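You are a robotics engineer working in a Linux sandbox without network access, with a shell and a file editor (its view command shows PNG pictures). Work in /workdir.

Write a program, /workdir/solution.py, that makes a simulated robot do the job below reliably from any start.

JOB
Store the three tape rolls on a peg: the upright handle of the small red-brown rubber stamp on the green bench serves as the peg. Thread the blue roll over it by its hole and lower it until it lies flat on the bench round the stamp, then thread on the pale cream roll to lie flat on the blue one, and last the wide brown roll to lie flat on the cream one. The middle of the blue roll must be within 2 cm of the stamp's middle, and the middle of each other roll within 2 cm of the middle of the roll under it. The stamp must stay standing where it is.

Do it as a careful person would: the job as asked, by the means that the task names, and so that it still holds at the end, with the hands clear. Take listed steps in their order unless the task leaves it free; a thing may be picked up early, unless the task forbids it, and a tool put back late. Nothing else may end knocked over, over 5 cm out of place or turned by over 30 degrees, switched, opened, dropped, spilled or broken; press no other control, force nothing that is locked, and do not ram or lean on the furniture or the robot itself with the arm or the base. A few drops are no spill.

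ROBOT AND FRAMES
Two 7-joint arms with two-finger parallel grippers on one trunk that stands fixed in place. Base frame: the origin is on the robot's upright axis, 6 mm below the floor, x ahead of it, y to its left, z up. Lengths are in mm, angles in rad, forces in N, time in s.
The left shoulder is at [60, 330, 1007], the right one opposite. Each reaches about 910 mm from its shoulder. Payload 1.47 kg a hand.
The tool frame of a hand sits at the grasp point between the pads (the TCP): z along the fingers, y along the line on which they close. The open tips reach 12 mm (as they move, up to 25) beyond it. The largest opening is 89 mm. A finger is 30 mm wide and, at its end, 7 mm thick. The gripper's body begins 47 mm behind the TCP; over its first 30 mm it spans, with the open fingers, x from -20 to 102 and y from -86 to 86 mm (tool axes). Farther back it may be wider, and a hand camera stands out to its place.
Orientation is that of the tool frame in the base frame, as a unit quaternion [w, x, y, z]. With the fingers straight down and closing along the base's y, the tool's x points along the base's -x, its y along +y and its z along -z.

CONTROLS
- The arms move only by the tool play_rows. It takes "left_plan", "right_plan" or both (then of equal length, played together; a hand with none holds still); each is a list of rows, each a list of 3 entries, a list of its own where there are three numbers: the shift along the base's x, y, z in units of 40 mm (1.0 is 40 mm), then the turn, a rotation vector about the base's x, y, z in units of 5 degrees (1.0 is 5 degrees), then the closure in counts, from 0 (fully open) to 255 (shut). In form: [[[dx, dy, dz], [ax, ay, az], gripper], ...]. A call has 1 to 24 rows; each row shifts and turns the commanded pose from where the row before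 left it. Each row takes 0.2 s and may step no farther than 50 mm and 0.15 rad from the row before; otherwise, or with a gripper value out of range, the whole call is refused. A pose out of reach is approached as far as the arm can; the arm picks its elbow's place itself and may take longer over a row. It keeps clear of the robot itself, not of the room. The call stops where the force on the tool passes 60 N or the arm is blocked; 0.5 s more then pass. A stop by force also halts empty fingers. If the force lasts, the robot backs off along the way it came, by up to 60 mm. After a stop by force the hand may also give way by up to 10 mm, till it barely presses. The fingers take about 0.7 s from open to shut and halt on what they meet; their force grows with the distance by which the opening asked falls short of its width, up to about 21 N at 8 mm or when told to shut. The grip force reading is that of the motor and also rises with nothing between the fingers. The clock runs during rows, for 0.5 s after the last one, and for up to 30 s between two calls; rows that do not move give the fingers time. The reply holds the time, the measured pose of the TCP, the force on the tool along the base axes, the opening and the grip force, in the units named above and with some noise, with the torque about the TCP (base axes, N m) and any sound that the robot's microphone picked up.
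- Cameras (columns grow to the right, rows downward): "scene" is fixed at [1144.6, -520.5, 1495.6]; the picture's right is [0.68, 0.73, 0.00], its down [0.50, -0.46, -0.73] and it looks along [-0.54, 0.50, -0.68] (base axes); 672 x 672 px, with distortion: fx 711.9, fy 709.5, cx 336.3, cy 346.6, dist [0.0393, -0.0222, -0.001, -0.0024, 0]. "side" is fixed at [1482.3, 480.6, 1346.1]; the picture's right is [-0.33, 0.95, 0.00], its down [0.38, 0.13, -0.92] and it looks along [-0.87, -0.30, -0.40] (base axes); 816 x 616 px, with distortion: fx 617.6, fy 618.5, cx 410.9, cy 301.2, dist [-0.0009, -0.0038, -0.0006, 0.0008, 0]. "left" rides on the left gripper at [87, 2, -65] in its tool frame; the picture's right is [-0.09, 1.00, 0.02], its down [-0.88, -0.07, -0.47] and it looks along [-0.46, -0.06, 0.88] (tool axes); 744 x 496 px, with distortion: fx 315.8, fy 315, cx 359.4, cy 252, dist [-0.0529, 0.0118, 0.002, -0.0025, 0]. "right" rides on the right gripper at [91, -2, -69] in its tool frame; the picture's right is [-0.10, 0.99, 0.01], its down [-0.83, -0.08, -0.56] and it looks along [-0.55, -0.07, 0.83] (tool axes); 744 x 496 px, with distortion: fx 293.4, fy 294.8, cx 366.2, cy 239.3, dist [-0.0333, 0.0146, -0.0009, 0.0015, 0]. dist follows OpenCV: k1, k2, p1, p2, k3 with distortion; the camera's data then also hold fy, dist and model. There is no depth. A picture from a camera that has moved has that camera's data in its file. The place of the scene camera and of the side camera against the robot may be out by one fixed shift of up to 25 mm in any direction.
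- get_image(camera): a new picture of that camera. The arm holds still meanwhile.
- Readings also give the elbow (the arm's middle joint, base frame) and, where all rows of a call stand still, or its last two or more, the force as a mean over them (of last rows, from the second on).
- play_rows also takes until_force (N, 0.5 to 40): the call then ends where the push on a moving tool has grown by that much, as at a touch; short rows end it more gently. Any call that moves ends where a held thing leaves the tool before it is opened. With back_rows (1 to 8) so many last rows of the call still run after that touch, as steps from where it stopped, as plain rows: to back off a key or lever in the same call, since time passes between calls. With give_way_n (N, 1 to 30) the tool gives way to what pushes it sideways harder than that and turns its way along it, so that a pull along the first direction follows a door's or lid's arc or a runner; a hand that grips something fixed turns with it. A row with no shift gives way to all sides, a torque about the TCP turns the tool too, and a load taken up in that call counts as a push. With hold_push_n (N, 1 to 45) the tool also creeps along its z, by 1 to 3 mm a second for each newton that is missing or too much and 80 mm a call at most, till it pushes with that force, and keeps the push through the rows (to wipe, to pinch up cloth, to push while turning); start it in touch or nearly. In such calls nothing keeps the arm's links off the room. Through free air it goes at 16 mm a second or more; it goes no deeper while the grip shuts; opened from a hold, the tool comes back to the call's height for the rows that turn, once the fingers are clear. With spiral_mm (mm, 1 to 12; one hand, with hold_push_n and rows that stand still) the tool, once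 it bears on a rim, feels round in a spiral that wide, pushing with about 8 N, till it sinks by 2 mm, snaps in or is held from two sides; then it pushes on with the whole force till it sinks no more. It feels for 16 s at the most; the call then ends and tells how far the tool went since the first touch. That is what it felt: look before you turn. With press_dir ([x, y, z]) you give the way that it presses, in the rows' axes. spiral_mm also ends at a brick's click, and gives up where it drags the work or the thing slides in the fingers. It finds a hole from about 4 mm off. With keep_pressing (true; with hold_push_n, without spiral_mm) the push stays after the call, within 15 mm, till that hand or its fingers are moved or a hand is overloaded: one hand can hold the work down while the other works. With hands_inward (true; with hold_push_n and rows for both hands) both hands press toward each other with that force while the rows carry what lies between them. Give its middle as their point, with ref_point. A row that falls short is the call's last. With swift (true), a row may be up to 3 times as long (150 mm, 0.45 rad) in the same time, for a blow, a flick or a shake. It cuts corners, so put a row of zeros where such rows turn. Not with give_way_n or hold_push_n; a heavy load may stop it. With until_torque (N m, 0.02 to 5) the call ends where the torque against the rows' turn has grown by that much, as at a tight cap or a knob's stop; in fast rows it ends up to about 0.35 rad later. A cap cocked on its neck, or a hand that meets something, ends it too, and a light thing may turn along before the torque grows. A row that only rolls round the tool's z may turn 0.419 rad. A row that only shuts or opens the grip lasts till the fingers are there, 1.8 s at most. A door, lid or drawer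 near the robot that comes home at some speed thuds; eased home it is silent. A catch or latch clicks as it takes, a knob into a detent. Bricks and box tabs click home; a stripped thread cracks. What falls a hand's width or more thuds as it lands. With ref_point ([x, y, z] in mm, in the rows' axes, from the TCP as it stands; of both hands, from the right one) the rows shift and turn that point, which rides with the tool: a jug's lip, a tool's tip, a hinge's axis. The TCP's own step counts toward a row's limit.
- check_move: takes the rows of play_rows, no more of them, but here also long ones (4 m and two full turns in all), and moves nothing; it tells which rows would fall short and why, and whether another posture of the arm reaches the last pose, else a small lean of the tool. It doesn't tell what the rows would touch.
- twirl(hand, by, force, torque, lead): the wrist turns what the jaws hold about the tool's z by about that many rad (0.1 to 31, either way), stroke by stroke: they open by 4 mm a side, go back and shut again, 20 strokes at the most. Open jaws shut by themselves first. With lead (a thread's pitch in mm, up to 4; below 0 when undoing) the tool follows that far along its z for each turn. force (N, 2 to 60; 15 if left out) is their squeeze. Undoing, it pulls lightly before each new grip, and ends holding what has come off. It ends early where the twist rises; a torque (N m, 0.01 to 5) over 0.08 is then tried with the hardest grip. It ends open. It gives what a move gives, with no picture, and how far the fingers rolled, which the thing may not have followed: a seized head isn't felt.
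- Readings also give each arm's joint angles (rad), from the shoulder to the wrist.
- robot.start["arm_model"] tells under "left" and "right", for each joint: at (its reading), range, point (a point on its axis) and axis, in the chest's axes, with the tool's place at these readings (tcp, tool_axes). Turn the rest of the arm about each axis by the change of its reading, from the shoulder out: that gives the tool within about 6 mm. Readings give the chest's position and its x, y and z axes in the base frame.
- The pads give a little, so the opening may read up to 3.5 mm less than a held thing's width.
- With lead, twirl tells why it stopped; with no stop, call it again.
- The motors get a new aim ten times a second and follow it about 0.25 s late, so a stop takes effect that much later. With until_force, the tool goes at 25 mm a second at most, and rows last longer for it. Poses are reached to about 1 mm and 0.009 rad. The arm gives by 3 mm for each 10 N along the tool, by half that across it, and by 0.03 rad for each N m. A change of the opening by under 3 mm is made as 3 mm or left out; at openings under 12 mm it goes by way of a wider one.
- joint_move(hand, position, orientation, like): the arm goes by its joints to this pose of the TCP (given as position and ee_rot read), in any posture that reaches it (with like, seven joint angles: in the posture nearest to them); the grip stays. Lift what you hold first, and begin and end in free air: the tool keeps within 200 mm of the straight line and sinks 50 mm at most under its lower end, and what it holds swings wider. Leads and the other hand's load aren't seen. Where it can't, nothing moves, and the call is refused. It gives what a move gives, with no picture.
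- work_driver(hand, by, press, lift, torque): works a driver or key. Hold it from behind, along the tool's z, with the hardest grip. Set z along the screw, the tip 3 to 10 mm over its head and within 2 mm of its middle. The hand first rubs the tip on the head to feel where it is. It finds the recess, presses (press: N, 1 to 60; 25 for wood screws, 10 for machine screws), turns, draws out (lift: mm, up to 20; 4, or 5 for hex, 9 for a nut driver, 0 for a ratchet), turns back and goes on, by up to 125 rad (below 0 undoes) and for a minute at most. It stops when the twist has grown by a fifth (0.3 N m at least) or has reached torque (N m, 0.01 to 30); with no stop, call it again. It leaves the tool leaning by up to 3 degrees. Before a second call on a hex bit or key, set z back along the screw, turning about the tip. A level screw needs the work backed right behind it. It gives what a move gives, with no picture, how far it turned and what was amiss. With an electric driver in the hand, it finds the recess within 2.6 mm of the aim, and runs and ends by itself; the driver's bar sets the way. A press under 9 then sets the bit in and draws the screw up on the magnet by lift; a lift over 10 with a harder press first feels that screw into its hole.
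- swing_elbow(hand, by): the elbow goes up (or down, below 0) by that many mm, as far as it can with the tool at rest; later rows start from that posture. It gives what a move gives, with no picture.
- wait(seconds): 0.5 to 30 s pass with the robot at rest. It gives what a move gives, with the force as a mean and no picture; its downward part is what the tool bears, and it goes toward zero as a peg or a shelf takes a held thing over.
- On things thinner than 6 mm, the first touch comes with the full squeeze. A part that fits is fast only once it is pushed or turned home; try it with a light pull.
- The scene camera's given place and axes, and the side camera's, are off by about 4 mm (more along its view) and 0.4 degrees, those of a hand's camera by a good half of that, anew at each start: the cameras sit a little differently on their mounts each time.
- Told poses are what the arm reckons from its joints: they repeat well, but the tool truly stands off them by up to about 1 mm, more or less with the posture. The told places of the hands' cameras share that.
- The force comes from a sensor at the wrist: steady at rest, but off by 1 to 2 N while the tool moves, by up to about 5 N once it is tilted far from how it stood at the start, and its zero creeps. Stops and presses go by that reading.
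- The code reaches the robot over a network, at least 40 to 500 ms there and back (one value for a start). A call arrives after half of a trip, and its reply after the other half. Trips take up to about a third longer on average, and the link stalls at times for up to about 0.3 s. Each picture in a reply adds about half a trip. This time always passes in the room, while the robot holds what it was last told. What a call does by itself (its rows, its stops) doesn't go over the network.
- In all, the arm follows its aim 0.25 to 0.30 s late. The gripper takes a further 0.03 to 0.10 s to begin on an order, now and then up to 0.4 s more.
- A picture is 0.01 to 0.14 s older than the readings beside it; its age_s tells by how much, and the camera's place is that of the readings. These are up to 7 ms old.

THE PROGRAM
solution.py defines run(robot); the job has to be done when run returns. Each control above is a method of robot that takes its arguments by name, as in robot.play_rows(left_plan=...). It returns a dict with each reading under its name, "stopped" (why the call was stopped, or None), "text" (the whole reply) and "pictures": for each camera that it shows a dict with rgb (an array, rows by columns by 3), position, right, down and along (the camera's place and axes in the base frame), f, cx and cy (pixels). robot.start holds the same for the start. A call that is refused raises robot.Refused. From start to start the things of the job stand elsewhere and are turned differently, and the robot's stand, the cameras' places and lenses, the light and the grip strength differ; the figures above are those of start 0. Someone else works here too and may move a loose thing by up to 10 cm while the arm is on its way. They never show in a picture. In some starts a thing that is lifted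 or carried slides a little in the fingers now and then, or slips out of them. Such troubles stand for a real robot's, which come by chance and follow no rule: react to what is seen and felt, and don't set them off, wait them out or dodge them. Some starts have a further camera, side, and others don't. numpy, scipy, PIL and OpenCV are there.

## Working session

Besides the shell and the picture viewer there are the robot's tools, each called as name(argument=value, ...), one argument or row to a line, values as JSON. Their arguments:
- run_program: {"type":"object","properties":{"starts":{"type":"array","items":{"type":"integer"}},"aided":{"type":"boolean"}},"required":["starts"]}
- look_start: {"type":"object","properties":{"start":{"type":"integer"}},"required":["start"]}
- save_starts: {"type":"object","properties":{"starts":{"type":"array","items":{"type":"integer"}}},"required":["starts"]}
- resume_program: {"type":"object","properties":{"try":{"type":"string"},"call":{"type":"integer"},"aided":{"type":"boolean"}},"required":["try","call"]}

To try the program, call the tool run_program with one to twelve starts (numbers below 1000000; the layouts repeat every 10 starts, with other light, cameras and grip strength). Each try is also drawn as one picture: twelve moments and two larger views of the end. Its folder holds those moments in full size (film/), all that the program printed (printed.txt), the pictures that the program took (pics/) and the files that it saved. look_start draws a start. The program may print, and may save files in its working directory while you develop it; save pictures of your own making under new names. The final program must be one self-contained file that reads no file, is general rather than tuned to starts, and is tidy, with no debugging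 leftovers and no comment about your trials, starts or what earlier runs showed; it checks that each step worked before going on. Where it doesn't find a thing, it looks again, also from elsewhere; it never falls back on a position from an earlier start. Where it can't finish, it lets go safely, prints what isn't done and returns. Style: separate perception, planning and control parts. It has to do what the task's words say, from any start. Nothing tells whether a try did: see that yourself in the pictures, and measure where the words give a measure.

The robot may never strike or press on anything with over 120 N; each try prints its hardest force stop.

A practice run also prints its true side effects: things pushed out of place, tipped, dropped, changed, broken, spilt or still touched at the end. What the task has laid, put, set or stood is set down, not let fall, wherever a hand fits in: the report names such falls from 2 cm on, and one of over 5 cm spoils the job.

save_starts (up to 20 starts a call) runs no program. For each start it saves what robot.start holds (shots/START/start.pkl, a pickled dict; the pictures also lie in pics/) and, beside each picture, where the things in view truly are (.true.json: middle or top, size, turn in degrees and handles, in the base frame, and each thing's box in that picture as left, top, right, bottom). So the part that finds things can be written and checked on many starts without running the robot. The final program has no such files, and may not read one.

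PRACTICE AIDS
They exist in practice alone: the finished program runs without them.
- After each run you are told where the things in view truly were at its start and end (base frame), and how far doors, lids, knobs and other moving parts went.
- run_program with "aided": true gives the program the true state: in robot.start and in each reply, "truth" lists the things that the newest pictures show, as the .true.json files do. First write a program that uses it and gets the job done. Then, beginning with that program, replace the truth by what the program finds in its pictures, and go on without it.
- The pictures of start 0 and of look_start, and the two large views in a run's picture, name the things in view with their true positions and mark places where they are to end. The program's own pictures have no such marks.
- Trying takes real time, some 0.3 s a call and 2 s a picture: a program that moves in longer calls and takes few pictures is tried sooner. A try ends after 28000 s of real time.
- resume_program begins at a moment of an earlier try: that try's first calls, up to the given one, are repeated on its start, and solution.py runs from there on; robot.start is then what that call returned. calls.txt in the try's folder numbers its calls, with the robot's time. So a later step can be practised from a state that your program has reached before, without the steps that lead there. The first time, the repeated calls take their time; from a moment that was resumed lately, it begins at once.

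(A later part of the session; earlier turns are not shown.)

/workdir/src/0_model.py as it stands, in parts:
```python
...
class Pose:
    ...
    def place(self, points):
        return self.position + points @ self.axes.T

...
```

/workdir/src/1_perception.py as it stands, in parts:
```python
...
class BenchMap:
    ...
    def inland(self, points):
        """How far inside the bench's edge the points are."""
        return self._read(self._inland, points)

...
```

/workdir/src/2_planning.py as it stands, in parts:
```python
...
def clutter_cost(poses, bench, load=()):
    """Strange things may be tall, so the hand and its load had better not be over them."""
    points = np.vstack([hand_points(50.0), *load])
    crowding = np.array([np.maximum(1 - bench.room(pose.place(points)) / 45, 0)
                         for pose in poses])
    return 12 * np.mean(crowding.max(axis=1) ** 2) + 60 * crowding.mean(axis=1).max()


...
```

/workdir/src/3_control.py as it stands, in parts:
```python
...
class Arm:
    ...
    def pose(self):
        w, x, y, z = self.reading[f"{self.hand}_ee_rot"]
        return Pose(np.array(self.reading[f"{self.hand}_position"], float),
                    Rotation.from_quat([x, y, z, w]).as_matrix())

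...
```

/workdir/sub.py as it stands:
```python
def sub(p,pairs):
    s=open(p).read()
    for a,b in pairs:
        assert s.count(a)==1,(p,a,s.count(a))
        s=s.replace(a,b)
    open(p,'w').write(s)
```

```bash
cd /workdir && cat src/2_planning.py src/3_control.py
```

```text
# ======================================================================================
# Planning
# ======================================================================================

LEAN = np.radians(50)
HOVER = 28.0  # the fingertips' height over a roll before they go down
HEADROOM = 22.0  # a carried roll's height over the knob
TRAVEL_HEIGHT = 122.0  # an empty hand's height over the bench
WIDE_PLAY, NARROW_PLAY = 28.0, 7.0  # by how much the fingers open wider than the grip
TUCKED = 8.0  # the opening of an empty hand, at which its fingers hide least
HEADINGS = np.radians(np.arange(-180, 180, 10))
REST_POSTURE = (-0.05, -0.54, -0.19, 2.59, 0.9, 0.53, -1.35)  # elbow up, behind the shoulder
LEVER = 300.0  # a turn of one rad counts as a shift of this length


def angle_between(a, b):
    return abs((a - b + np.pi) % (2 * np.pi) - np.pi)


@dataclass(frozen=True)
class Plan:
    hand: str
    side: int  # which wall is pinched, along the tool's y
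    pick_heading: float
    place_heading: float
    play: float

    def likeness(self, other):
        if (self.hand, self.side) != (other.hand, other.side):
            return 0
        return (int(angle_between(self.pick_heading, other.pick_heading) < 0.3)
                + int(angle_between(self.place_heading, other.place_heading) < 0.3))


# ---- Poses of the hand ---------------------------------------------------------------

def hand_axes(heading):
    """The tool's axes with the fingers pointing down and along the heading, camera on top."""
    ahead = level_direction(heading)
    x = np.cos(LEAN) * ahead + np.sin(LEAN) * UP
    z = np.sin(LEAN) * ahead - np.cos(LEAN) * UP
    return np.column_stack([x, np.cross(z, x), z])


def grip_depth(roll):
    """How far the fingers' lowest corner goes under the roll's upper face."""
    return min(roll.height - 7.0, 22.0)


def grip_width(roll):
    """The opening on the wall; the inner pad lies across the hole as a chord."""
    half_chord = grip_depth(roll) / np.sin(2 * LEAN) - 2.0
    return roll.outer - np.sqrt(roll.inner ** 2 - half_chord ** 2)


def grip_pose(roll, heading, side):
    axes, depth = hand_axes(heading), grip_depth(roll)
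    corner = (side * (roll.outer - grip_width(roll) / 2) * axes[:, 1] - depth * UP
              - depth / np.tan(2 * LEAN) * level_direction(heading))
    pose = Pose(roll.top + corner - axes @ FINGER_CORNER, axes)
    return pose.turned(turn_between(UP, roll.axis), roll.top)


def hover_pose(roll, heading, side):
    return grip_pose(roll, heading, side).shifted((grip_depth(roll) + HOVER) * roll.axis)


def holding_pose(held, heading, foot):
    """The pose that has the held roll (given in the tool frame) level, its underside at foot."""
    axes = hand_axes(heading)
    axes = turn_between(axes @ held.axis, UP) @ axes
    return Pose(foot - axes @ held.foot, axes)


def hand_height(pose, opening, bench):
    return pose.place(hand_points(opening))[:, 2].min() - bench.level


def travel_pose(pose, bench):
    """The pose, raised until the empty hand is clear over all the things of the job."""
    return pose.shifted(max(TRAVEL_HEIGHT - hand_height(pose, TUCKED, bench), 0) * UP)


def viewing_pose(foot, heading, back, aside):
    """A pose with the thing at foot in view ahead of the fingers."""
    axes = hand_axes(heading)
    return Pose(foot - back * level_direction(heading) + 150 * UP + aside * axes[:, 1], axes)


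def peg_viewing_poses(foot, heading, side):
    return [viewing_pose(foot, heading, 108, side * aside) for aside in (70, 0)]


def roll_viewing_pose(roll, heading, side, bench):
    pose = viewing_pose(roll.foot, heading, 80, side * 20)
    return travel_pose(pose.turned(turn_between(UP, roll.axis), roll.foot), bench)


def righting_poses(stamp, knob, heading):
    """Poses that pinch the knob of a leaning stamp, free its block and stand it as given."""
    axes, offset = hand_axes(heading), knob - stamp.knob
    knob, away = knob + 5 * UP, unit(offset)
    pinch = Pose(knob - axes @ (FINGER_CORNER + (9, 0, -9)), axes)
    lean = unit(knob - stamp.foot + 8 * away - 8 * UP)
    upright = pinch.turned(turn_between(lean, UP), knob).shifted(-offset)
    return pinch, pinch.shifted(6 * away + 2 * UP), upright


# ---- What the arms reach -------------------------------------------------------------

class Reach:
    """One arm's kinematics, and its poses for looking over the bench."""

    def __init__(self, start, hand):
        model = {key: np.array(value) for key, value in start["arm_model"][hand].items()}
        chest = Pose(np.array(start["chest position"]), np.transpose(start["chest axes"]))
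        self.posture, self.limits = model["at"], model["range"].T
        self.points, self.axes = chest.place(model["point"]), unit(model["axis"]) @ chest.axes.T
        self.tool = Pose(chest.place(model["tcp"]), chest.axes @ model["tool_axes"].T)
        self.shoulder, self.outward = self.points[0], HANDS[hand]

    def station(self, ahead, outward, inward_degrees=25):
        """A pose a little higher than the shoulder, well over the bench."""
        return Pose(self.shoulder + (ahead, self.outward * outward, 40),
                    hand_axes(-self.outward * np.radians(inward_degrees)))

    @property
    def rest(self):
        return self.station(440, 50)

    @property
    def lookout(self):
        return self.station(440, -110)

    def lookouts_on(self, point):
        offset = point - self.shoulder
        ahead = np.clip(offset[0] - 170, 400, 560)
        outward = np.clip(self.outward * offset[1] + 100, -180, 220)
        return [self.station(ahead, outward + step, 35) for step in (-60, 60)]

    def _tools(self, postures):
        """The tool's position, orientation and Jacobian in each of the postures."""
        turn, shift, joints = Rotation.identity(len(postures)), np.zeros(3), []
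        for point, axis, angles in zip(self.points, self.axes, (postures - self.posture).T):
            pivot = turn.apply(point) + shift
            joints.append((pivot, turn.apply(axis)))
            turn = turn * Rotation.from_rotvec(np.outer(angles, axis))
            shift = pivot - turn.apply(point)
        position = turn.apply(self.tool.position) + shift
        columns = [np.hstack([np.cross(axis, position - pivot) / LEVER, axis])
                   for pivot, axis in joints]
        return position, turn * Rotation.from_matrix(self.tool.axes), np.stack(columns, axis=2)

    def costs(self, poses):
        """For each pose: low where the arm takes it at ease, infinite where it cannot."""
        goal_positions = np.array([pose.position for pose in poses])
        goal_turns = Rotation.from_matrix([pose.axes for pose in poses])
        postures = np.tile(REST_POSTURE, (len(poses), 1))
        for _ in range(60):
            positions, turns, jacobians = self._tools(postures)
            misses = np.hstack([(goal_positions - positions) / LEVER,
                                (goal_turns * turns.inv()).as_rotvec()])
            lengths = np.linalg.norm(misses, axis=1, keepdims=True)
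            left, gains, right = np.linalg.svd(jacobians, full_matrices=False)
            steps = np.einsum("ni,nij,nj,njk->nk", misses / np.maximum(10 * lengths, 1), left,
                              gains / (gains ** 2 + 0.003), right)
            postures = np.clip(postures + steps, *self.limits)
        agility = gains[:, -1]
        margin = abs(postures - self.limits[:, None]).min(axis=(0, 2))
        wrist_bend = postures[:, 5]
        costs = ((np.maximum(0.27 - agility, 0) / 0.09) ** 2 + ((wrist_bend - 0.9) / 0.6) ** 2
                 + (np.maximum(0.6 - margin, 0) / 0.25) ** 2)
        return np.where((lengths[:, 0] < 0.005) & (agility > 0.07) & (margin > 0.1), costs, np.inf)


# ---- Keeping clear -------------------------------------------------------------------

def clearance(pose, opening, things):
    points = pose.place(hand_points(opening))
    return min((thing.distance(points).min() for thing in things), default=np.inf)


def clutter_cost(poses, bench, load=()):
    """Strange things may be tall, so the hand and its load had better not be over them."""
    points = np.vstack([hand_points(50.0), *load])
    crowding = np.array([np.maximum(1 - bench.room(pose.place(points)) / 45, 0)
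                         for pose in poses])
    return 12 * np.mean(crowding.max(axis=1) ** 2) + 60 * crowding.mean(axis=1).max()


def route(start, end, bench, load=()):
    """Poses that lead from start to end, bowed towards the robot if clutter is in the way."""
    def by_way_of(bow):
        return [start.towards(end, share).shifted((-bow, 0, 0)) for share in (0.1, 0.9)]

    def cost(bow):
        first, last = by_way_of(bow)
        poses = [first.towards(last, share) for share in np.linspace(0.1, 0.9, 9)]
        return clutter_cost(poses, bench, load) + bow / 8

    bow = min((0, 40, 80, 120), key=cost)
    return (by_way_of(bow) if bow else []) + [end]


def lifting_poses(pose, held, height, others):
    """Free the held roll from what it leans on, and raise it so that it can be levelled."""
    roll = held.moved(pose)
    rise = max(height + 30 * np.sin(roll.tilt) - roll.lowest, 0)
    if roll.tilt < FLAT or rise < 25:
        return [pose.shifted(rise * UP)]
    points = np.vstack([part for thing in others for part in thing.convex_parts()])

    def freedom(slant):
        shifts = [share * (slant + 25 * UP) for share in (0.25, 0.5, 0.75)]
        shifts += [slant + step * UP for step in range(25, 90, 8)]
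        return sum(min(roll.distance(points - shift).min(), 12,
                       clearance(pose.shifted(shift), grip_width(roll), others))
                   for shift in shifts) - 0.1 * np.linalg.norm(slant)

    slant = max([np.zeros(3), *(12 * spokes(12)), *(25 * spokes(12))], key=freedom)
    return [pose.shifted(slant + step * UP) for step in (25, rise)]


# ---- Plans ---------------------------------------------------------------------------

def upper_faces(roll, stamp):
    """(cost, roll) for each face that may go on top. A roll on edge has tipped off the peg."""
    if roll.tilt < np.radians(75):
        return [(0, roll)]
    return [(20 * (face.axis @ (roll.middle - stamp.knob) < 0), face)
            for face in (roll, roll.flipped)]


def pick_options(roll, side, reach, others, bench):
    """(cost, heading, play) for each way to take the roll by that wall."""
    poses = [grip_pose(roll, heading, side) for heading in HEADINGS]
    for heading, pose, cost in zip(HEADINGS, poses, reach.costs(poses)):
        if np.isinf(cost):
            continue
        cost += clutter_cost([pose, roll_viewing_pose(roll, heading, side, bench)], bench)
        for play, least, extra in ((WIDE_PLAY, 10.0, 0.0), (NARROW_PLAY, -3.0, 10.0)):
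            opening = grip_width(roll) + play
            gap = min(clearance(stop, opening, others)
                      for stop in (pose, hover_pose(roll, heading, side)))
            if roll.tilt > FLAT:
                gap = min(gap, 2 * hand_height(pose, opening, bench) - 16)
            if gap > least:
                yield cost + extra + (max(28 - gap, 0) / 7) ** 2, heading, play
                break


def place_options(goal, headings, side, reach, others, bench):
    """(cost, heading) for each of the (cost, heading) with which the roll can be laid there."""
    poses = [grip_pose(goal, heading, side) for _, heading in headings]
    for (cost, heading), pose, strain in zip(headings, poses, reach.costs(poses)):
        gap = clearance(pose, grip_width(goal) + NARROW_PLAY, others)
        if gap > 6.0 and np.isfinite(strain):
            cost += clutter_cost([pose, *peg_viewing_poses(goal.foot, heading, side)], bench)
            yield cost + strain + (max(24 - gap, 0) / 7) ** 2, heading


def any_heading():
    return [(0.0, heading) for heading in HEADINGS]


def headings_along(stamp):
    """Beside the stamp's block a finger has room only along its long sides."""
    return [((skew / 6) ** 2, stamp.yaw + np.radians(half_turn + skew))
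            for half_turn in (0, 180) for skew in (-12, -8, -4, 0, 4, 8, 12)]


def possible_plans(roll, goal, headings, reaches, around_roll, around_goal, bench):
    """(cost, plan) for the ways to bring the roll to the goal with one hand.

    A roll that is only shifted a little may be round the peg, and is not turned.
    """
    most_turn = 0.2 if level_distance(roll.middle, goal.middle) < roll.inner else 2.8
    for (hand, reach), side in product(reaches.items(), (-1, 1)):
        picks = pick_options(roll, side, reach, around_roll, bench)
        places = place_options(goal, headings, side, reach, around_goal, bench)
        for (pick_cost, pick, play), (place_cost, place) in product(picks, places):
            if angle_between(pick, place) < most_turn:
                yield (pick_cost + place_cost + 1 - np.cos(pick - place),
                       Plan(hand, side, pick, place, play))


def free_spots(roll, others, bench, cost):
    """A few places on the bench where the roll has room all round, by rising cost."""
    spots = bench.grid[::3, ::3].reshape(-1, 3)
    gaps = [bench.inland(spots) + 15, bench.room(spots)]
    gaps += [thing.distance(spots) for thing in others]
    room = np.min(gaps, axis=0) - roll.outer
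    spots, room = spots[room > 25], room[room > 25]
    chosen = []
    for spot in spots[np.argsort(cost(spots) + 2 * np.maximum(60 - room, 0))]:
        if len(chosen) < 6 and all(level_distance(spot, other) > 80 for other in chosen):
            chosen.append(spot)
    return chosen


# ======================================================================================
# Control
# ======================================================================================

ROW_SHIFT, ROW_TURN, ROWS_PER_CALL = 40.0, np.radians(5), 24
FREE_STEP, CARRY_STEP, SLOW_STEP, GUARDED_STEP, TOUCH_STEP = 35.0, 28.0, 8.0, 5.0, 2.0  # mm a row
TOUCH_FORCE = 3.0
SHUT = 255


class OutOfReach(Setback):
    """A move ended short of its pose without meeting anything."""


class Arm:
    """One arm with its gripper."""

    def __init__(self, robot, hand):
        self.robot, self.hand = robot, hand
        self.reading = robot.start
        self.closure = 0
        self.sight_error = None  # seen less true place, in the tool frame, once felt out

    @property
    def pose(self):
        w, x, y, z = self.reading[f"{self.hand}_ee_rot"]
        return Pose(np.array(self.reading[f"{self.hand}_position"], float),
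                    Rotation.from_quat([x, y, z, w]).as_matrix())

    @property
    def opening(self):
        return self.reading[f"{self.hand}_width"]

    @property
    def holds_something(self):
        return self.closure == SHUT and self.opening > 5

    @property
    def misjudgement(self):
        return np.zeros(3) if self.sight_error is None else self.pose.axes @ self.sight_error

    def _row(self, shift=(0, 0, 0), turn=(0, 0, 0)):
        return [[float(part / ROW_SHIFT) for part in shift],
                [float(part / ROW_TURN) for part in turn], self.closure]

    def _play(self, rows, **options):
        """Play the rows; tells why they were stopped, if they were."""
        for first in range(0, len(rows), ROWS_PER_CALL):
            plan = {f"{self.hand}_plan": rows[first:first + ROWS_PER_CALL]}
            self.reading = self.robot.play_rows(**plan, **options)
            if self.reading["stopped"]:
                return self.reading["stopped"]
        return None

    def can_follow(self, poses):
        rows = [self._row(*a.step_to(b)) for a, b in zip([self.pose, *poses], poses)]
        return "fall short" not in self.robot.check_move(**{f"{self.hand}_plan": rows})["text"]

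    def move(self, *poses, step=FREE_STEP):
        """Go through the poses in straight lines, easing in and out, and come to rest."""
        rows = []
        for start, end in zip([self.pose, *poses], poses):
            shift, turn = start.step_to(end)
            length = max(np.linalg.norm(shift), LEVER * np.linalg.norm(turn)) / step
            shares = np.convolve(np.ones(int(length) + 1), np.ones(2 if length > 0.5 else 1))
            rows += [self._row(share * shift, share * turn) for share in shares / shares.sum()]
        stopped = self._play(rows + [self._row()])
        if stopped:
            raise Setback(stopped)
        shift, turn = self.pose.step_to(poses[-1])
        if np.linalg.norm(shift) > 8 or np.linalg.norm(turn) > 0.08:
            raise OutOfReach(f"the {self.hand} hand fell short of its pose")

    def rest_at(self, pose):
        """Go to the pose in the rest posture, from which later moves keep the elbow up."""
        x, y, z, w = Rotation.from_matrix(pose.axes).as_quat().tolist()
        try:
            self.reading = self.robot.joint_move(
                hand=self.hand, position=pose.position.tolist(), orientation=[w, x, y, z],
                like=list(REST_POSTURE))
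        except self.robot.Refused:
            self.move(pose)
        if self.reading["stopped"]:
            raise Setback(self.reading["stopped"])

    def feel(self, shift, step):
        """Shift slowly until something is touched; tells whether it was."""
        count = int(np.linalg.norm(shift) / step) + 1
        return bool(self._play([self._row(shift / count)] * count, until_force=TOUCH_FORCE))

    def open_to(self, opening):
        self.closure = int(np.clip(round(SHUT * (1 - opening / FULL_OPENING)), 0, SHUT))
        self.pause()

    def pause(self):
        self._play([self._row()] * 2)


class Cameras:
    """Takes colour-corrected views; a hand's own fingers are masked out of them."""

    def __init__(self, robot):
        self.robot = robot
        self.gains = {camera: white_balance(picture)
                      for camera, picture in robot.start["pictures"].items()}
        self.fixed = [camera for camera in self.gains if camera not in HANDS]

    def view(self, camera):
        picture = self.robot.get_image(camera=camera)["pictures"][camera]
        if camera not in self.gains:
            self.gains[camera] = white_balance(picture)
        return View(picture, self.gains[camera])

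    def hand_view(self, arm):
        palm = np.array(list(product((-20, 30), (-60, 60), (-44, -70))))
        parts = [palm, *finger_parts(arm.opening, margin=2.5)]
        return self.view(arm.hand).without([arm.pose.place(part) for part in parts])

    def view_from(self, arm, *poses):
        """The view at the end of the poses, or from as near there as the arm gets."""
        with suppress(OutOfReach):
            arm.move(*poses)
        return self.hand_view(arm)
```

```bash
cd /workdir && cat src/4_job.py; cat src/debug.py
```

```text
# ======================================================================================
# The job
# ======================================================================================

MOST_ROUNDS = 30
CENTRED = 9.0  # a stacked roll's middle is within this of the knob


class Impasse(Exception):
    """The job cannot be finished."""


class Job:
    """Surveys the bench, moves one roll, and surveys again, until the stack stands."""

    def __init__(self, robot):
        self.robot = robot
        self.cameras = Cameras(robot)
        self.arms = {hand: Arm(robot, hand) for hand in HANDS}
        self.reaches = {hand: Reach(robot.start, hand) for hand in HANDS}
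        self.rolls, self.stamp, self.bench = {}, None, None
        self.stacked = []  # the rolls set down on the peg, lowest first
        self.plan = None  # the plan under way
        self.tried = []  # the plans taken up since a roll was last moved
        self.held = None  # the roll in the fingers, in the tool frame

    @property
    def arm(self):
        return self.arms[self.plan.hand]

    @property
    def loose(self):
        return ORDER[len(self.stacked):]

    @property
    def loose_rolls(self):
        return [self.rolls[name] for name in self.loose if name in self.rolls]

    @property
    def seat(self):
        """Where the middle of the next roll's underside has to go."""
        return self.stamp.foot + sum(self.rolls[name].height for name in self.stacked) * UP

    @property
    def top_roll(self):
        return self.rolls[self.stacked[-1]] if self.stacked else None

    def others(self, name):
        return [self.stamp] + [roll for roll in self.rolls.values() if roll.name != name]

    def rolls_at_peg(self, radius):
        """The loose rolls that come within that radius of the peg."""
        return [roll for roll in self.loose_rolls
                if level_distance(roll.middle, self.stamp.foot) < radius + roll.outer]

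    def do(self):
        for hand, arm in self.arms.items():
            arm.open_to(TUCKED)
            arm.move(Pose(self.reaches[hand].station(400, -30).position, arm.pose.axes))
        for hand, arm in self.arms.items():
            arm.rest_at(self.reaches[hand].rest)
        for _ in range(MOST_ROUNDS):
            try:
                self.let_go()
                self.survey()
                if not self.loose:
                    return
                self.move_next_roll()
            except (Setback, self.robot.Refused) as setback:
                print(f"Setback: {setback}")
        raise Impasse("too many setbacks")

    # ---- Looking round ---------------------------------------------------------------

    def survey(self):
        """Find all the things afresh, and check the roll that was threaded last."""
        view_sets = []
        for hand in sorted(HANDS, key=lambda hand: self.arms[hand].pose.position[2]):
            arm, reach = self.arms[hand], self.reaches[hand]
            view = self.cameras.view_from(arm, reach.lookout)
            arm.rest_at(reach.rest)
            view_sets.append([view, self.cameras.hand_view(arm)])
        for name in self.loose:
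            roll = (self.search if name == self.loose[0] else self.sight)(name, view_sets)
            if roll:
                self.rolls[name] = roll
        self.check_stack(view_sets)
        if not self.stacked:
            self.stamp = self.search("stamp", view_sets)
        for roll in self.loose_rolls:
            on_stack = level_distance(roll.middle, self.seat) < roll.inner
            level = (self.seat if on_stack else self.stamp.foot)[2]
            if abs(roll.lowest - level) < 18:
                self.rolls[roll.name] = replace(roll, top=roll.top + (level - roll.lowest) * UP)
        self.bench = BenchMap(sum(view_sets, []), self.stamp.foot[2], self.others(None))

    def sight(self, name, view_sets):
        """The named roll or the stamp as these views show it, or None."""
        views = sum(view_sets, [])
        if name == "stamp":
            level = min(roll.lowest for roll in self.rolls.values())
            return find_stamp(view_sets, level) or self.hidden_stamp()
        level = self.stamp.foot[2] + 40 if self.stamp else self.reaches["left"].shoulder[2] - 210
        known = self.rolls.get(name, Roll(name, None, HOLE_RADIUS, ROLL_RADIUS[name]))
        roll = find_roll(view_sets, replace(known, top=WORK_MIDDLE + level * UP, axis=UP),
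                         WORK_HALF, [self.rolls[other] for other in self.stacked if other != name])
        if self.bench and len(views) > 2 and not (roll and roll.tilt < STEEP):
            roll = find_fallen_roll(views, known, self.bench) or roll
        return roll and replace(known, top=roll.top, axis=roll.axis)

    def hidden_stamp(self):
        """The stamp as last seen, if a fallen roll is in the way of seeing it now."""
        return self.stamp if self.stamp and self.rolls_at_peg(30) else None

    def search(self, name, view_sets):
        """Sight a thing; if need be look again from elsewhere, adding to the views."""
        thing = self.sight(name, view_sets)
        if thing:
            return thing
        hints = [self.sight(name, [[self.cameras.view(camera)]]) for camera in self.cameras.fixed]
        hints.append(self.stamp if name == "stamp" else self.rolls.get(name))
        places = [hint.top for hint in hints if hint]
        places += [WORK_MIDDLE + (0, share * WORK_HALF[1], 0) for share in (0.1, -0.2, 0.7, -0.7)]
        for place in places:
            hand = "left" if place[1] > 0 else "right"
            arm, reach = self.arms[hand], self.reaches[hand]
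            view_sets.append([self.cameras.view_from(arm, pose)
                              for pose in reach.lookouts_on(place)])
            arm.rest_at(reach.rest)
            thing = self.sight(name, view_sets)
            if thing:
                return thing
        raise Impasse("the stamp is not seen standing" if name == "stamp" else
                      f"the {name} roll is not seen on the bench")

    def check_stack(self, view_sets):
        """Count the top roll as loose again unless it still lies flat round the peg."""
        while self.stacked and not self.rolls_at_peg(self.top_roll.outer):
            laid = self.top_roll
            seen = self.search(laid.name, view_sets)
            shift = (seen.top - laid.top) * (1, 1, 0)
            if seen.tilt < 2 * FLAT and np.linalg.norm(shift) < 16:
                return
            stamp = replace(self.stamp, foot=self.stamp.foot + shift)
            if np.linalg.norm(shift) > laid.inner and any(
                    peg_in_place(view, stamp) for view in sum(view_sets, [])):
                self.shift_stack(shift)
                return
            self.rolls[self.stacked.pop()] = seen

    def shift_stack(self, shift):
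        self.stamp = replace(self.stamp, foot=self.stamp.foot + shift)
        for name in self.stacked:
            self.rolls[name] = replace(self.rolls[name], top=self.rolls[name].top + shift)

    # ---- Choosing a move -------------------------------------------------------------

    def move_next_roll(self):
        """Thread the next roll, or else move whichever roll stands in the way of that."""
        roll, *waiting = self.loose_rolls
        round_peg = roll.tilt < STEEP and level_distance(roll.middle, self.seat) < roll.inner - 3
        in_the_way = [other for other in self.rolls_at_peg(roll.outer + 8) if other is not roll]
        if not round_peg:
            in_the_way += [roll] if roll.tilt > FLAT else self.rolls_at_peg(42)
        if in_the_way:
            self.move_aside(max(in_the_way, key=lambda other: other.top[2]))
            return
        headings = any_heading() if self.stacked else headings_along(self.stamp)
        if not self.choose_plan(roll, self.seat, headings, waiting):
            self.move_aside(roll)
            return
        if round_peg or self.stacked:
            self.inspect_stack(roll if round_peg else self.top_roll)
        else:
            self.inspect_stamp()
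        self.pick(roll.name)
        if not round_peg:
            self.pass_knob()
        self.seat_roll()
        if not self.loose:
            self.inspect_stack(self.top_roll)

    def move_aside(self, roll):
        """Lay the roll on a free spot that both hands reach well."""
        def cost(spots):
            stretch = np.max([level_distance(spots, reach.shoulder)
                              for reach in self.reaches.values()], axis=0)
            return (stretch + 5 * np.maximum(150 - level_distance(spots, self.stamp.foot), 0)
                    + 5 * np.maximum(60 - level_distance(spots, roll.top), 0)
                    + 2 * level_distance(spots, roll.top))

        others = self.others(roll.name)
        for spot in free_spots(roll, others, self.bench, cost):
            if self.choose_plan(roll, spot, any_heading(), others):
                self.pick(roll.name)
                self.set_down(spot, self.plan.place_heading)
                return
        raise Impasse(f"no hand can move the {roll.name} roll")

    def choose_plan(self, roll, foot, headings, around_goal):
        """Adopt the best plan that its arm can follow; tells whether there is one."""
        goal, around_roll = roll.lying_on(foot), self.others(roll.name)
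        options = [(cost + face_cost, plan, face)
                   for face_cost, face in upper_faces(roll, self.stamp)
                   for cost, plan in possible_plans(face, goal, headings, self.reaches,
                                                    around_roll, around_goal, self.bench)]
        refused = []
        for _ in range(min(len(options), 12)):
            plan, face = best_of((-cost - sum(map(plan.likeness, self.tried + 3 * refused)),
                                  (plan, face)) for cost, plan, face in options)
            if self.arms[plan.hand].can_follow(self.key_poses(plan, face, goal)):
                self.plan, self.rolls[roll.name] = plan, face
                self.tried.append(plan)
                return True
            refused.append(plan)
        return False

    def key_poses(self, plan, roll, goal):
        pick = grip_pose(roll, plan.pick_heading, plan.side)
        place = grip_pose(goal, plan.place_heading, plan.side)
        height = self.stamp.top[2] + HEADROOM
        return [roll_viewing_pose(roll, plan.pick_heading, plan.side, self.bench), pick,
                pick.shifted((height - roll.lowest) * UP),
                place.shifted((height - goal.lowest) * UP), place]

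    # ---- Looking closely -------------------------------------------------------------

    def view_at(self, pose):
        return self.cameras.view_from(self.arm, *route(self.arm.pose, pose, self.bench))

    def peg_views(self):
        """Two close views of the peg, with the camera turned as it will be to thread."""
        poses = peg_viewing_poses(self.stamp.foot, self.plan.place_heading, self.plan.side)
        return [self.view_at(pose) for pose in poses]

    def inspect_stamp(self):
        stamp = find_stamp([self.peg_views()], self.stamp.foot[2])
        if not stamp or level_distance(stamp.foot, self.stamp.foot) > 25:
            raise Setback("the stamp is not seen where it was")
        turn = (stamp.yaw - self.stamp.yaw + np.pi / 2) % np.pi - np.pi / 2
        self.stamp = stamp
        if abs(turn) > np.radians(12):
            raise Setback("the stamp has been turned")
        self.plan = replace(self.plan, place_heading=self.plan.place_heading + turn)

    def inspect_stack(self, top_roll):
        """Measure the seat by the knob and by the uppermost roll round it."""
        views = self.peg_views()
        is_stacked = top_roll.name in self.stacked
        seen = find_roll([views], top_roll)
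        if not seen or level_distance(seen.top, top_roll.top) > 25:
            raise Setback(f"the {top_roll.name} roll is not seen where it was")
        self.shift_stack(((seen.top[2] if is_stacked else seen.lowest) - self.seat[2]) * UP)
        knob = find_knob(views, self.stamp)
        if knob is None:
            raise Setback("the knob is not seen")
        apart = level_distance(knob, seen.top) > CENTRED
        knob_strayed = level_distance(knob, self.seat) > level_distance(seen.top, self.seat)
        if apart and knob_strayed and seen.tilt < FLAT:
            self.right_stamp(knob)
            raise Setback("the stamp was leaning")
        if is_stacked and (apart or seen.tilt > FLAT):
            self.stacked.pop()
            raise Setback(f"the {seen.name} roll does not lie true")
        self.shift_stack(knob - self.stamp.knob)

    def right_stamp(self, knob):
        """Stand a stamp upright again that a falling roll has left aslant in the lowest one."""
        arm, opening = self.arm, 2 * HANDLE_RADII.max() + WIDE_PLAY
        pinch, freed, upright = righting_poses(self.stamp, knob, self.plan.place_heading)
        arm.open_to(opening)
        arm.move(travel_pose(pinch, self.bench))
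        arm.feel(pinch.position - arm.misjudgement - arm.pose.position, GUARDED_STEP)
        offset = arm.pose.position - pinch.position
        arm.open_to(0)
        try:
            if arm.holds_something:
                arm.move(freed.shifted(offset), upright.shifted(offset), step=GUARDED_STEP)
        finally:
            arm.feel(-12 * UP, TOUCH_STEP)
            arm.open_to(opening)

    def inspect_roll(self, expected):
        """Measure the roll on the way down; ends with the open fingers over its wall."""
        arm, plan = self.arm, self.plan
        far = self.view_at(roll_viewing_pose(expected, plan.pick_heading, plan.side, self.bench))
        roll = find_roll([[far]], expected)
        if not roll or level_distance(roll.top, expected.top) > 18 + 12 * np.sin(roll.tilt):
            raise Setback(f"the {expected.name} roll is not seen where it was")
        hover = hover_pose(roll, plan.pick_heading, plan.side)
        arm.open_to(grip_width(roll) + plan.play)
        near = self.cameras.view_from(arm, travel_pose(hover, self.bench), hover)
        seen, share = measure_roll([far, near], roll)
        if share < CLOSE_RIM_SHARE:
            raise Setback(f"the {roll.name} roll is not seen where it was")
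        return seen

    def feel_sight_error(self, seen):
        """Touch the roll's upper face, to learn how far the camera misjudges heights."""
        arm, plan, doubt = self.arm, self.plan, 16.0
        hover = hover_pose(seen, plan.pick_heading, plan.side)
        arm.move(hover)
        arm.open_to(2.0)
        if not (arm.feel((doubt - HOVER) * UP, GUARDED_STEP)
                or arm.feel(-2 * doubt * UP, TOUCH_STEP)):
            raise Setback(f"the {seen.name} roll was not felt where it was seen")
        error = hover.position[2] - HOVER - arm.pose.position[2]
        arm.move(hover)
        arm.open_to(grip_width(seen) + plan.play)
        again, share = fit_roll([self.cameras.hand_view(arm)], seen)
        if abs(error) > doubt or share < CLOSE_RIM_SHARE or level_distance(again.top, seen.top) > 4:
            raise Setback(f"the {seen.name} roll is not seen where it was")
        arm.sight_error = error * UP @ hover.axes

    def check_hold(self):
        """Measure how the roll sits in the fingers now; gives the view."""
        arm = self.arm
        view = self.cameras.hand_view(arm)
        seen = arm.holds_something and find_held_roll(view, self.held.moved(arm.pose))
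        if not seen:
            raise Setback(f"the {self.held.name} roll is not seen in the fingers")
        self.held = seen.moved(arm.pose.inverse())
        if seen.tilt > STEEP:
            raise Setback(f"the {seen.name} roll hangs askew")
        return view

    # ---- Moving a roll ---------------------------------------------------------------

    def pick(self, name):
        arm, plan = self.arm, self.plan
        seen = self.rolls[name] = self.inspect_roll(self.rolls[name])
        if arm.sight_error is None and seen.tilt < FLAT:
            self.feel_sight_error(seen)
        roll = replace(seen, top=seen.top - arm.misjudgement)
        grip = grip_pose(roll, plan.pick_heading, plan.side)
        arm.move(grip.shifted((grip_depth(roll) + 14) * roll.axis))
        arm.feel(grip.position - arm.pose.position, GUARDED_STEP)
        if np.linalg.norm(grip.position - arm.pose.position) < 6:
            arm.open_to(0)
            if abs(arm.opening - grip_width(roll)) < 7:
                self.held = seen.moved(grip.inverse())
                return
            arm.open_to(max(arm.opening, grip_width(roll)) + NARROW_PLAY)
        arm.move(hover_pose(roll, plan.pick_heading, plan.side), step=SLOW_STEP)
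        raise Setback(f"the fingers missed the wall of the {name} roll")

    def lift(self, height):
        poses = lifting_poses(self.arm.pose, self.held, height, self.others(self.held.name))
        self.arm.move(*poses, step=CARRY_STEP)

    def carry(self, foot, heading):
        arm, end = self.arm, holding_pose(self.held, heading, foot)
        arm.move(*route(arm.pose, end, self.bench, self.held.convex_parts()), step=CARRY_STEP)

    def lower(self, drop, step):
        """Lower the held roll until it touches; tells whether it did."""
        touched = self.arm.feel(-drop * UP, step)
        if not self.arm.holds_something:
            raise Setback(f"the {self.held.name} roll slipped out of the fingers")
        return touched

    @property
    def seat_approach(self):
        """How high over its seat a roll clears the roll under it or the stamp's block."""
        return 14.0 + (0 if self.stacked else BLOCK_LEVELS[1])

    def pass_knob(self):
        """Bring the held roll over the knob and lower it until it is near its seat."""
        heading, over = self.plan.place_heading, self.stamp.top + HEADROOM * UP
        self.lift(over[2])
        self.check_hold()
        self.carry(over, heading)
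        if not peg_in_place(self.check_hold(), self.stamp, self.top_roll):
            raise Setback("the knob is not under the roll")
        self.arm.move(holding_pose(self.held, heading, over))
        self.lower(over[2] - self.seat[2] - self.seat_approach, GUARDED_STEP)

    def seat_roll(self):
        """Centre the held roll round the peg, lower it until its seat bears it, and let go."""
        arm, seat, approach = self.arm, self.seat, self.seat_approach
        if self.held.moved(arm.pose).lowest < seat[2] + approach - 5:
            self.lift(seat[2] + approach)
        for _ in range(3):
            self.check_hold()
            if self.held.moved(arm.pose).lowest > seat[2] + approach + 13:
                break
            start = holding_pose(self.held, self.plan.place_heading, seat + approach * UP)
            arm.move(start)
            touched = self.lower(approach + 10, TOUCH_STEP)
            roll = self.held.moved(arm.pose)
            if touched and roll.foot[2] < seat[2] + 7:
                self.rolls[roll.name] = roll.lying_on(seat)
                self.stacked.append(roll.name)
                self.release()
                return
            arm.move(start, step=SLOW_STEP)
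        raise Setback(f"the {self.held.name} roll did not come to lie on its seat")

    def set_down(self, spot, heading):
        """Carry the held roll over everything to a spot on the bench, and lay it there."""
        over = np.append(spot[:2], self.stamp.top[2] + HEADROOM)
        self.lift(over[2])
        self.carry(over, heading)
        with suppress(Setback):
            self.check_hold()
        self.arm.move(holding_pose(self.held, heading, spot + 60 * UP), step=CARRY_STEP)
        if not (self.lower(42, GUARDED_STEP) or self.lower(40, TOUCH_STEP)):
            raise Setback(f"nothing bears the {self.held.name} roll")
        self.release()

    def release(self):
        """Open only a little, and draw the fingers up and away from the hole's middle."""
        arm = self.arm
        self.held = None
        self.tried.clear()
        arm.open_to(arm.opening + 5.5)
        away = self.plan.side * arm.pose.axes[:, 1]
        arm.move(arm.pose.shifted(25 * UP + 2 * away), step=SLOW_STEP)
        arm.move(arm.pose.shifted(92 * UP + 15 * away))
        arm.open_to(TUCKED)

    # ---- After a setback -------------------------------------------------------------

    def let_go(self):
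        """Lay down what is still held, and raise the hand clear of the things."""
        if not self.plan:
            return
        arm = self.arm
        for attempt in range(3):
            if self.still_holding():
                try:
                    self.lay_down_anywhere(attempt)
                except (Setback, self.robot.Refused) as setback:
                    print(f"Setback: {setback}")
        if self.still_holding():
            arm.feel(-hand_height(arm.pose, arm.opening, self.bench) * UP, GUARDED_STEP)
            self.release()
        if hand_height(arm.pose, TUCKED, self.bench) < TRAVEL_HEIGHT - 10:
            arm.move(travel_pose(arm.pose, self.bench), step=2 * SLOW_STEP)
        if abs(arm.opening - TUCKED) > 4:
            arm.open_to(TUCKED)

    def still_holding(self):
        if self.held:
            self.arm.pause()
            if not self.arm.holds_something:
                self.held = None
                self.tried.clear()
        return self.held is not None

    def lay_down_anywhere(self, attempt):
        """Lay the held roll on a free spot, well away from a stamp that may have been moved."""
        roll, plan = self.rolls[self.held.name], self.plan
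        others = self.others(roll.name)

        def cost(spots):
            return (level_distance(spots, roll.top)
                    + 20 * np.maximum(215 - level_distance(spots, self.stamp.foot), 0))

        for spot in free_spots(roll, others, self.bench, cost)[attempt:]:
            options = place_options(roll.lying_on(spot), any_heading(), plan.side,
                                    self.reaches[plan.hand], others, self.bench)
            for _, heading in sorted(options)[:1]:
                self.set_down(spot, heading)
                return
        self.set_down(np.append(roll.foot[:2], self.bench.level), plan.pick_heading)


def run(robot):
    job = Job(robot)
    try:
        job.do()
        print("Done: the blue, cream and brown rolls lie stacked round the stamp.")
    except (Impasse, Setback, robot.Refused) as trouble:
        print(f"Not done: {trouble}. Not on the peg: {', '.join(job.loose) or 'none'}.")
        try:
            job.let_go()
        except (Setback, robot.Refused) as setback:
            print(f"The hand could not be drawn clear: {setback}")


# ---------------- development logging (not part of the final program)
import builtins as _b, pickle as _pk, time as _t
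np.set_printoptions(precision=1,suppress=True,linewidth=200)
def _log(*a):
    with open('out.txt','a') as f: _b.print(*a,file=f)
_sb={}
def print(t):
    _log(t)
    if t.startswith('Setback'):
        k='slip' if 'left the tool' in t else t[9:60];_sb[k]=_sb.get(k,0)+1
    else: _b.print(t[:4] if t.startswith('Done') else t[:90],_sb or '')
def _s(t):
    if isinstance(t,Roll): return f"{t.name}{t.top} r{t.inner:.1f}/{t.outer:.1f} tilt{np.degrees(t.tilt):.1f}"+(f"@{np.degrees(np.arctan2(t.axis[1],t.axis[0])):.0f}" if t.tilt>.05 else '')
    if isinstance(t,Stamp): return f"stamp{t.foot} yaw{np.degrees(t.yaw):.1f} s{t.scale:.2f}"
    if isinstance(t,Plan): return f"{t.hand} {t.side} {np.degrees(t.pick_heading):.0f} {np.degrees(t.place_heading):.0f} {t.play}"
    return str(t)
_views=[];_stage=[''];_truth={}
_N={'masking tape':'blue','clear tape roll':'cream','brown tape roll':'brown','rubber stamp':'stamp'}
def _wrap(cls,name,show):
    f=getattr(cls,name,None)
    if f is None: return
    def g(self,*a,**k):
        if cls is Job: _stage[0]=name
        r=f(self,*a,**k);o=show(self,r,a)
        if o is not None: _log(name,*map(_s,o))
        return r
    setattr(cls,name,g)
class _Spy:
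    def __init__(s,r): s.r=r
    def __getattr__(s,n): return getattr(s.r,n)
    def get_image(s,**k):
        r=s.r.get_image(**k)
        _truth.update({_N[t['name']]:t for t in r.get('truth') or [] if t['name'] in _N});return r
_ci=Cameras.__init__
Cameras.__init__=lambda s,r:_ci(s,_Spy(r))
def _hv(c,v,a):
    arm=a[0];_views.append(dict(tag=_stage[0],hand=arm.hand,pos=arm.pose.position,axes=arm.pose.axes,opening=arm.opening,cam=v.position,truth=dict(_truth),q=arm.reading[arm.hand+'_joint angles']));_pk.dump(_views,open('log.pkl','wb'))
def _T(): return '\n   TRUE '+' '.join(f"{n}{t['centre']}t{t['tilt']}"+(f"y{t['yaw']}" if n=='stamp' else '') for n,t in _truth.items()) if _truth else ''
_wrap(Cameras,'hand_view',_hv)
_wrap(Job,'survey',lambda j,r,a:[round(_t.process_time()),j.stacked,j.stamp,*j.rolls.values(),_T()])
_wrap(Job,'choose_plan',lambda j,r,a:[r,j.plan,a[1]])
_wrap(Job,'inspect_stamp',lambda j,r,a:[j.stamp,j.seat])
_wrap(Job,'inspect_stack',lambda j,r,a:[j.stamp,j.seat])
_wrap(Job,'inspect_roll',lambda j,r,a:[r])
_wrap(Job,'pick',lambda j,r,a:[j.arm.reading['time'],j.arm.pose.position,j.arm.opening,j.arm.pose.axes@(j.arm.sight_error if j.arm.sight_error is not None else np.zeros(3))])
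_wrap(Job,'check_hold',lambda j,r,a:[j.held.moved(j.arm.pose),j.arm.opening])
_wrap(Job,'lower',lambda j,r,a:[j.arm.reading['time'],r,j.held.moved(j.arm.pose).foot-j.seat])
_wrap(Arm,'can_follow',lambda j,r,a:None if r else [r])
```

```bash
cd /workdir && sed -n 140,215p src/1_perception.py; ls runs | tail -20; cat sumr.py slips.sh; cat runs/017_start4/out.txt | head -30
```

```text
        seen = green.copy()
        parts = [part for thing in known for part in thing.convex_parts(margin=8.0)]
        for view in views:
            rgb, usable = view.without(parts).colours(self.grid)
            green |= usable & is_green(cv2.blur(rgb, (2, 2)))
            seen |= usable
        green = ndimage.binary_opening(green, iterations=2)
        bench = np.zeros(green.shape, np.uint8)
        if green.any():
            hull = cv2.convexHull(cv2.findNonZero(green.astype(np.uint8)))
            cv2.fillConvexPoly(bench, hull, 1)
        self._inland = MAP_CELL * ndimage.distance_transform_edt(bench)
        clutter = ndimage.binary_opening(seen & ~green & (self._inland > 25), iterations=2)
        self._room = MAP_CELL * ndimage.distance_transform_edt(~clutter)
        self.bare = (bench > 0) & ~clutter

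    def _read(self, chart, points):
        cells = (points[:, :2] - self.grid[0, 0, :2]) / MAP_CELL
        return ndimage.map_coordinates(chart, cells.T, order=1, mode="nearest")

    def inland(self, points):
        """How far inside the bench's edge the points are."""
        return self._read(self._inland, points)

    def room(self, points):
        """How far the points are from the nearest strange thing, seen from above."""
        return self._read(self._room, points)


# ---- Rolls ---------------------------------------------------------------------------

def tape_colour(view, roll):
    """Which roll it looks like, or None. Glare may bleach the face, so the wall counts twice."""
    radials = roll.radials(60)
    face = roll.top + (0.35 * roll.inner + 0.65 * roll.outer) * radials
    wall = roll.top - 12 * roll.axis + roll.outer * radials
    wall = wall[np.sum(unit(view.position - wall) * radials, axis=1) > 0.3]
    rgb, usable = view.colours(np.vstack([face, wall, wall]))
    if usable.mean() < 0.3:
        return None
    rgb = rgb[usable]
    if np.median(blueness(rgb)) > 0.15:
        return "blue"
    if not -0.15 < np.median(redness(rgb)) < 0.35:
        return None
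    warmth = np.percentile(np.log((rgb[:, 0] + 4) / (rgb[:, 2] + 4)), 75)
    return "brown" if warmth + np.percentile(redness(rgb), 75) > 0.26 else "cream"


def roll_guesses(view, expected, half):
    """Pairs of concentric circles round the expected roll that look like it."""
    cell, scales = 2.0, np.geomspace(0.78, 1.4, 16)
    grid = plane_grid(expected.top, half, cell, expected.axis)
    rgb, usable = view.colours(grid)
    shades = np.log(cv2.GaussianBlur(rgb, (0, 0), 0.6) + 15)
    slope = np.gradient(shades, axis=0) + 1j * np.gradient(shades, axis=1)
    edges = usable * (slope ** 2).sum(axis=-1) / ((abs(slope) ** 2).sum(axis=-1) + 0.004)
    spectrum = fft.fft2(edges.astype(np.complex64))
    rows, columns = (cell * count * fft.fftfreq(count) for count in edges.shape)
    offset = (rows[:, None] + 1j * columns).astype(np.complex64)
    reach, facing = abs(offset), np.exp(-2j * np.angle(offset))

    def circle_score(radius):
        ring = np.maximum(1 - abs(reach - np.float32(radius)) / cell, 0)
        return fft.ifft2(spectrum * fft.fft2(ring * facing / ring.sum())).real

    scores = np.array([np.minimum(circle_score(scale * expected.inner),
                                  circle_score(scale * expected.outer)) for scale in scales])
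    best = scores.max(axis=0)
    guesses = []
    for i, j in np.argwhere((best == ndimage.maximum_filter(best, 25)) & (best > 0.25)):
        top = view.position + (grid[i, j] - view.position) / scales[scores[:, i, j].argmax()]
        guess = replace(expected, top=top)
        if tape_colour(view, guess) == expected.name:
            guesses.append((best[i, j], guess))
    return guesses
013_start6
013_start7
013_start8
013_start9
014_start14
014_start15
014_start16
014_start17
014_start18
014_start19
014_start23
014_start25
014_start26
014_start4
014_start5
014_start9
015_start17
016_start17
017_start4
018_start10
import sys,re,glob
for d in sys.argv[1:]:
    print('==',d);on=False;n=0
    for l in open(d+'/out.txt'):
        if l.startswith(('DROP','Setback')): on=True
        if on:
            l=re.sub(r' r\d+\.\d/\d+\.\d','',l.rstrip());l=re.sub(r'\.\d\b','',l);l=re.sub(r'\. ',' ',l);l=re.sub(r' +',' ',l).replace(' tilt0','').replace(']t0',']').replace(',','')
            print(l[:190]);n+=1
            if n>=int(__import__('os').environ.get('N',30)): break
for d in "$@"; do echo == $d; grep -E "^(pick|check_hold|Setback|choose_plan|   TRUE|lower)" $d/out.txt | awk '/TRUE/{t=$0; if(show){gsub(/\.0|,/,"",t);print substr(t,1,140)}; show=0; next} /^pick/{p=$0;h=""} /^choose/{c=$3" "$4" "$5" "$6} /^lower/{h=h" L"} /^check_hold/{h=h" | "substr($2,1,2)" "$(NF-1)" "$NF} /^Setback/{print c, h, substr($0,9,40); show=1}' ; done
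survey 4 ['blue', 'cream'] stamp[778. -30. 758.] yaw83.0 s1.00 blue[778. -30. 783.] r37.5/56.0 tilt0.0 cream[778. -30. 807.] r37.5/50.0 tilt0.0 brown[875.5  21.9 816.6] r37.5/51.7 tilt81.0@30 
   TRUE blue[778.0, -29.0, 771.0]t0 cream[782.0, -28.0, 795.0]t0 brown[858.0, 8.0, 810.0]t90 stamp[791.0, -31.0, 799.0]t23y87.0
choose_plan False None [875.  85. 758.]
choose_plan False None [800. 130. 758.]
choose_plan False None [710. 115. 758.]
choose_plan False None [665.  40. 758.]
choose_plan False None [740. 190. 758.]
choose_plan False None [ 665. -125.  758.]
Not done: no hand can move the brown roll. Not on the peg: brown.
```

```bash
cd /workdir && python3 - <<'E'
from sub import sub
sub('src/2_planning.py',[
('''    """Poses that lead from start to end, bowed towards the robot if clutter is in the way."""
''','''    """Poses from start to end, bowed towards the robot round clutter, the load over the bench."""
'''),
('''        return clutter_cost(poses, bench, load) + bow / 8
''','''        inland = min((bench.inland(pose.place(part)).min() for pose in poses for part in load),
                     default=np.inf)
        return clutter_cost(poses, bench, load) + bow / 8 + max(40 - inland, 0)
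''')])
sub('src/4_job.py',[
('''    except (Impasse, Setback, robot.Refused) as trouble:
''','''    except Exception as trouble:  # whatever it is, end with the hands empty and clear
''')])
E
sh build.sh src/debug.py; awk 'length>100{print FILENAME": "FNR": "length}' src/[0-4]*.py
```

```text
(no output)
```

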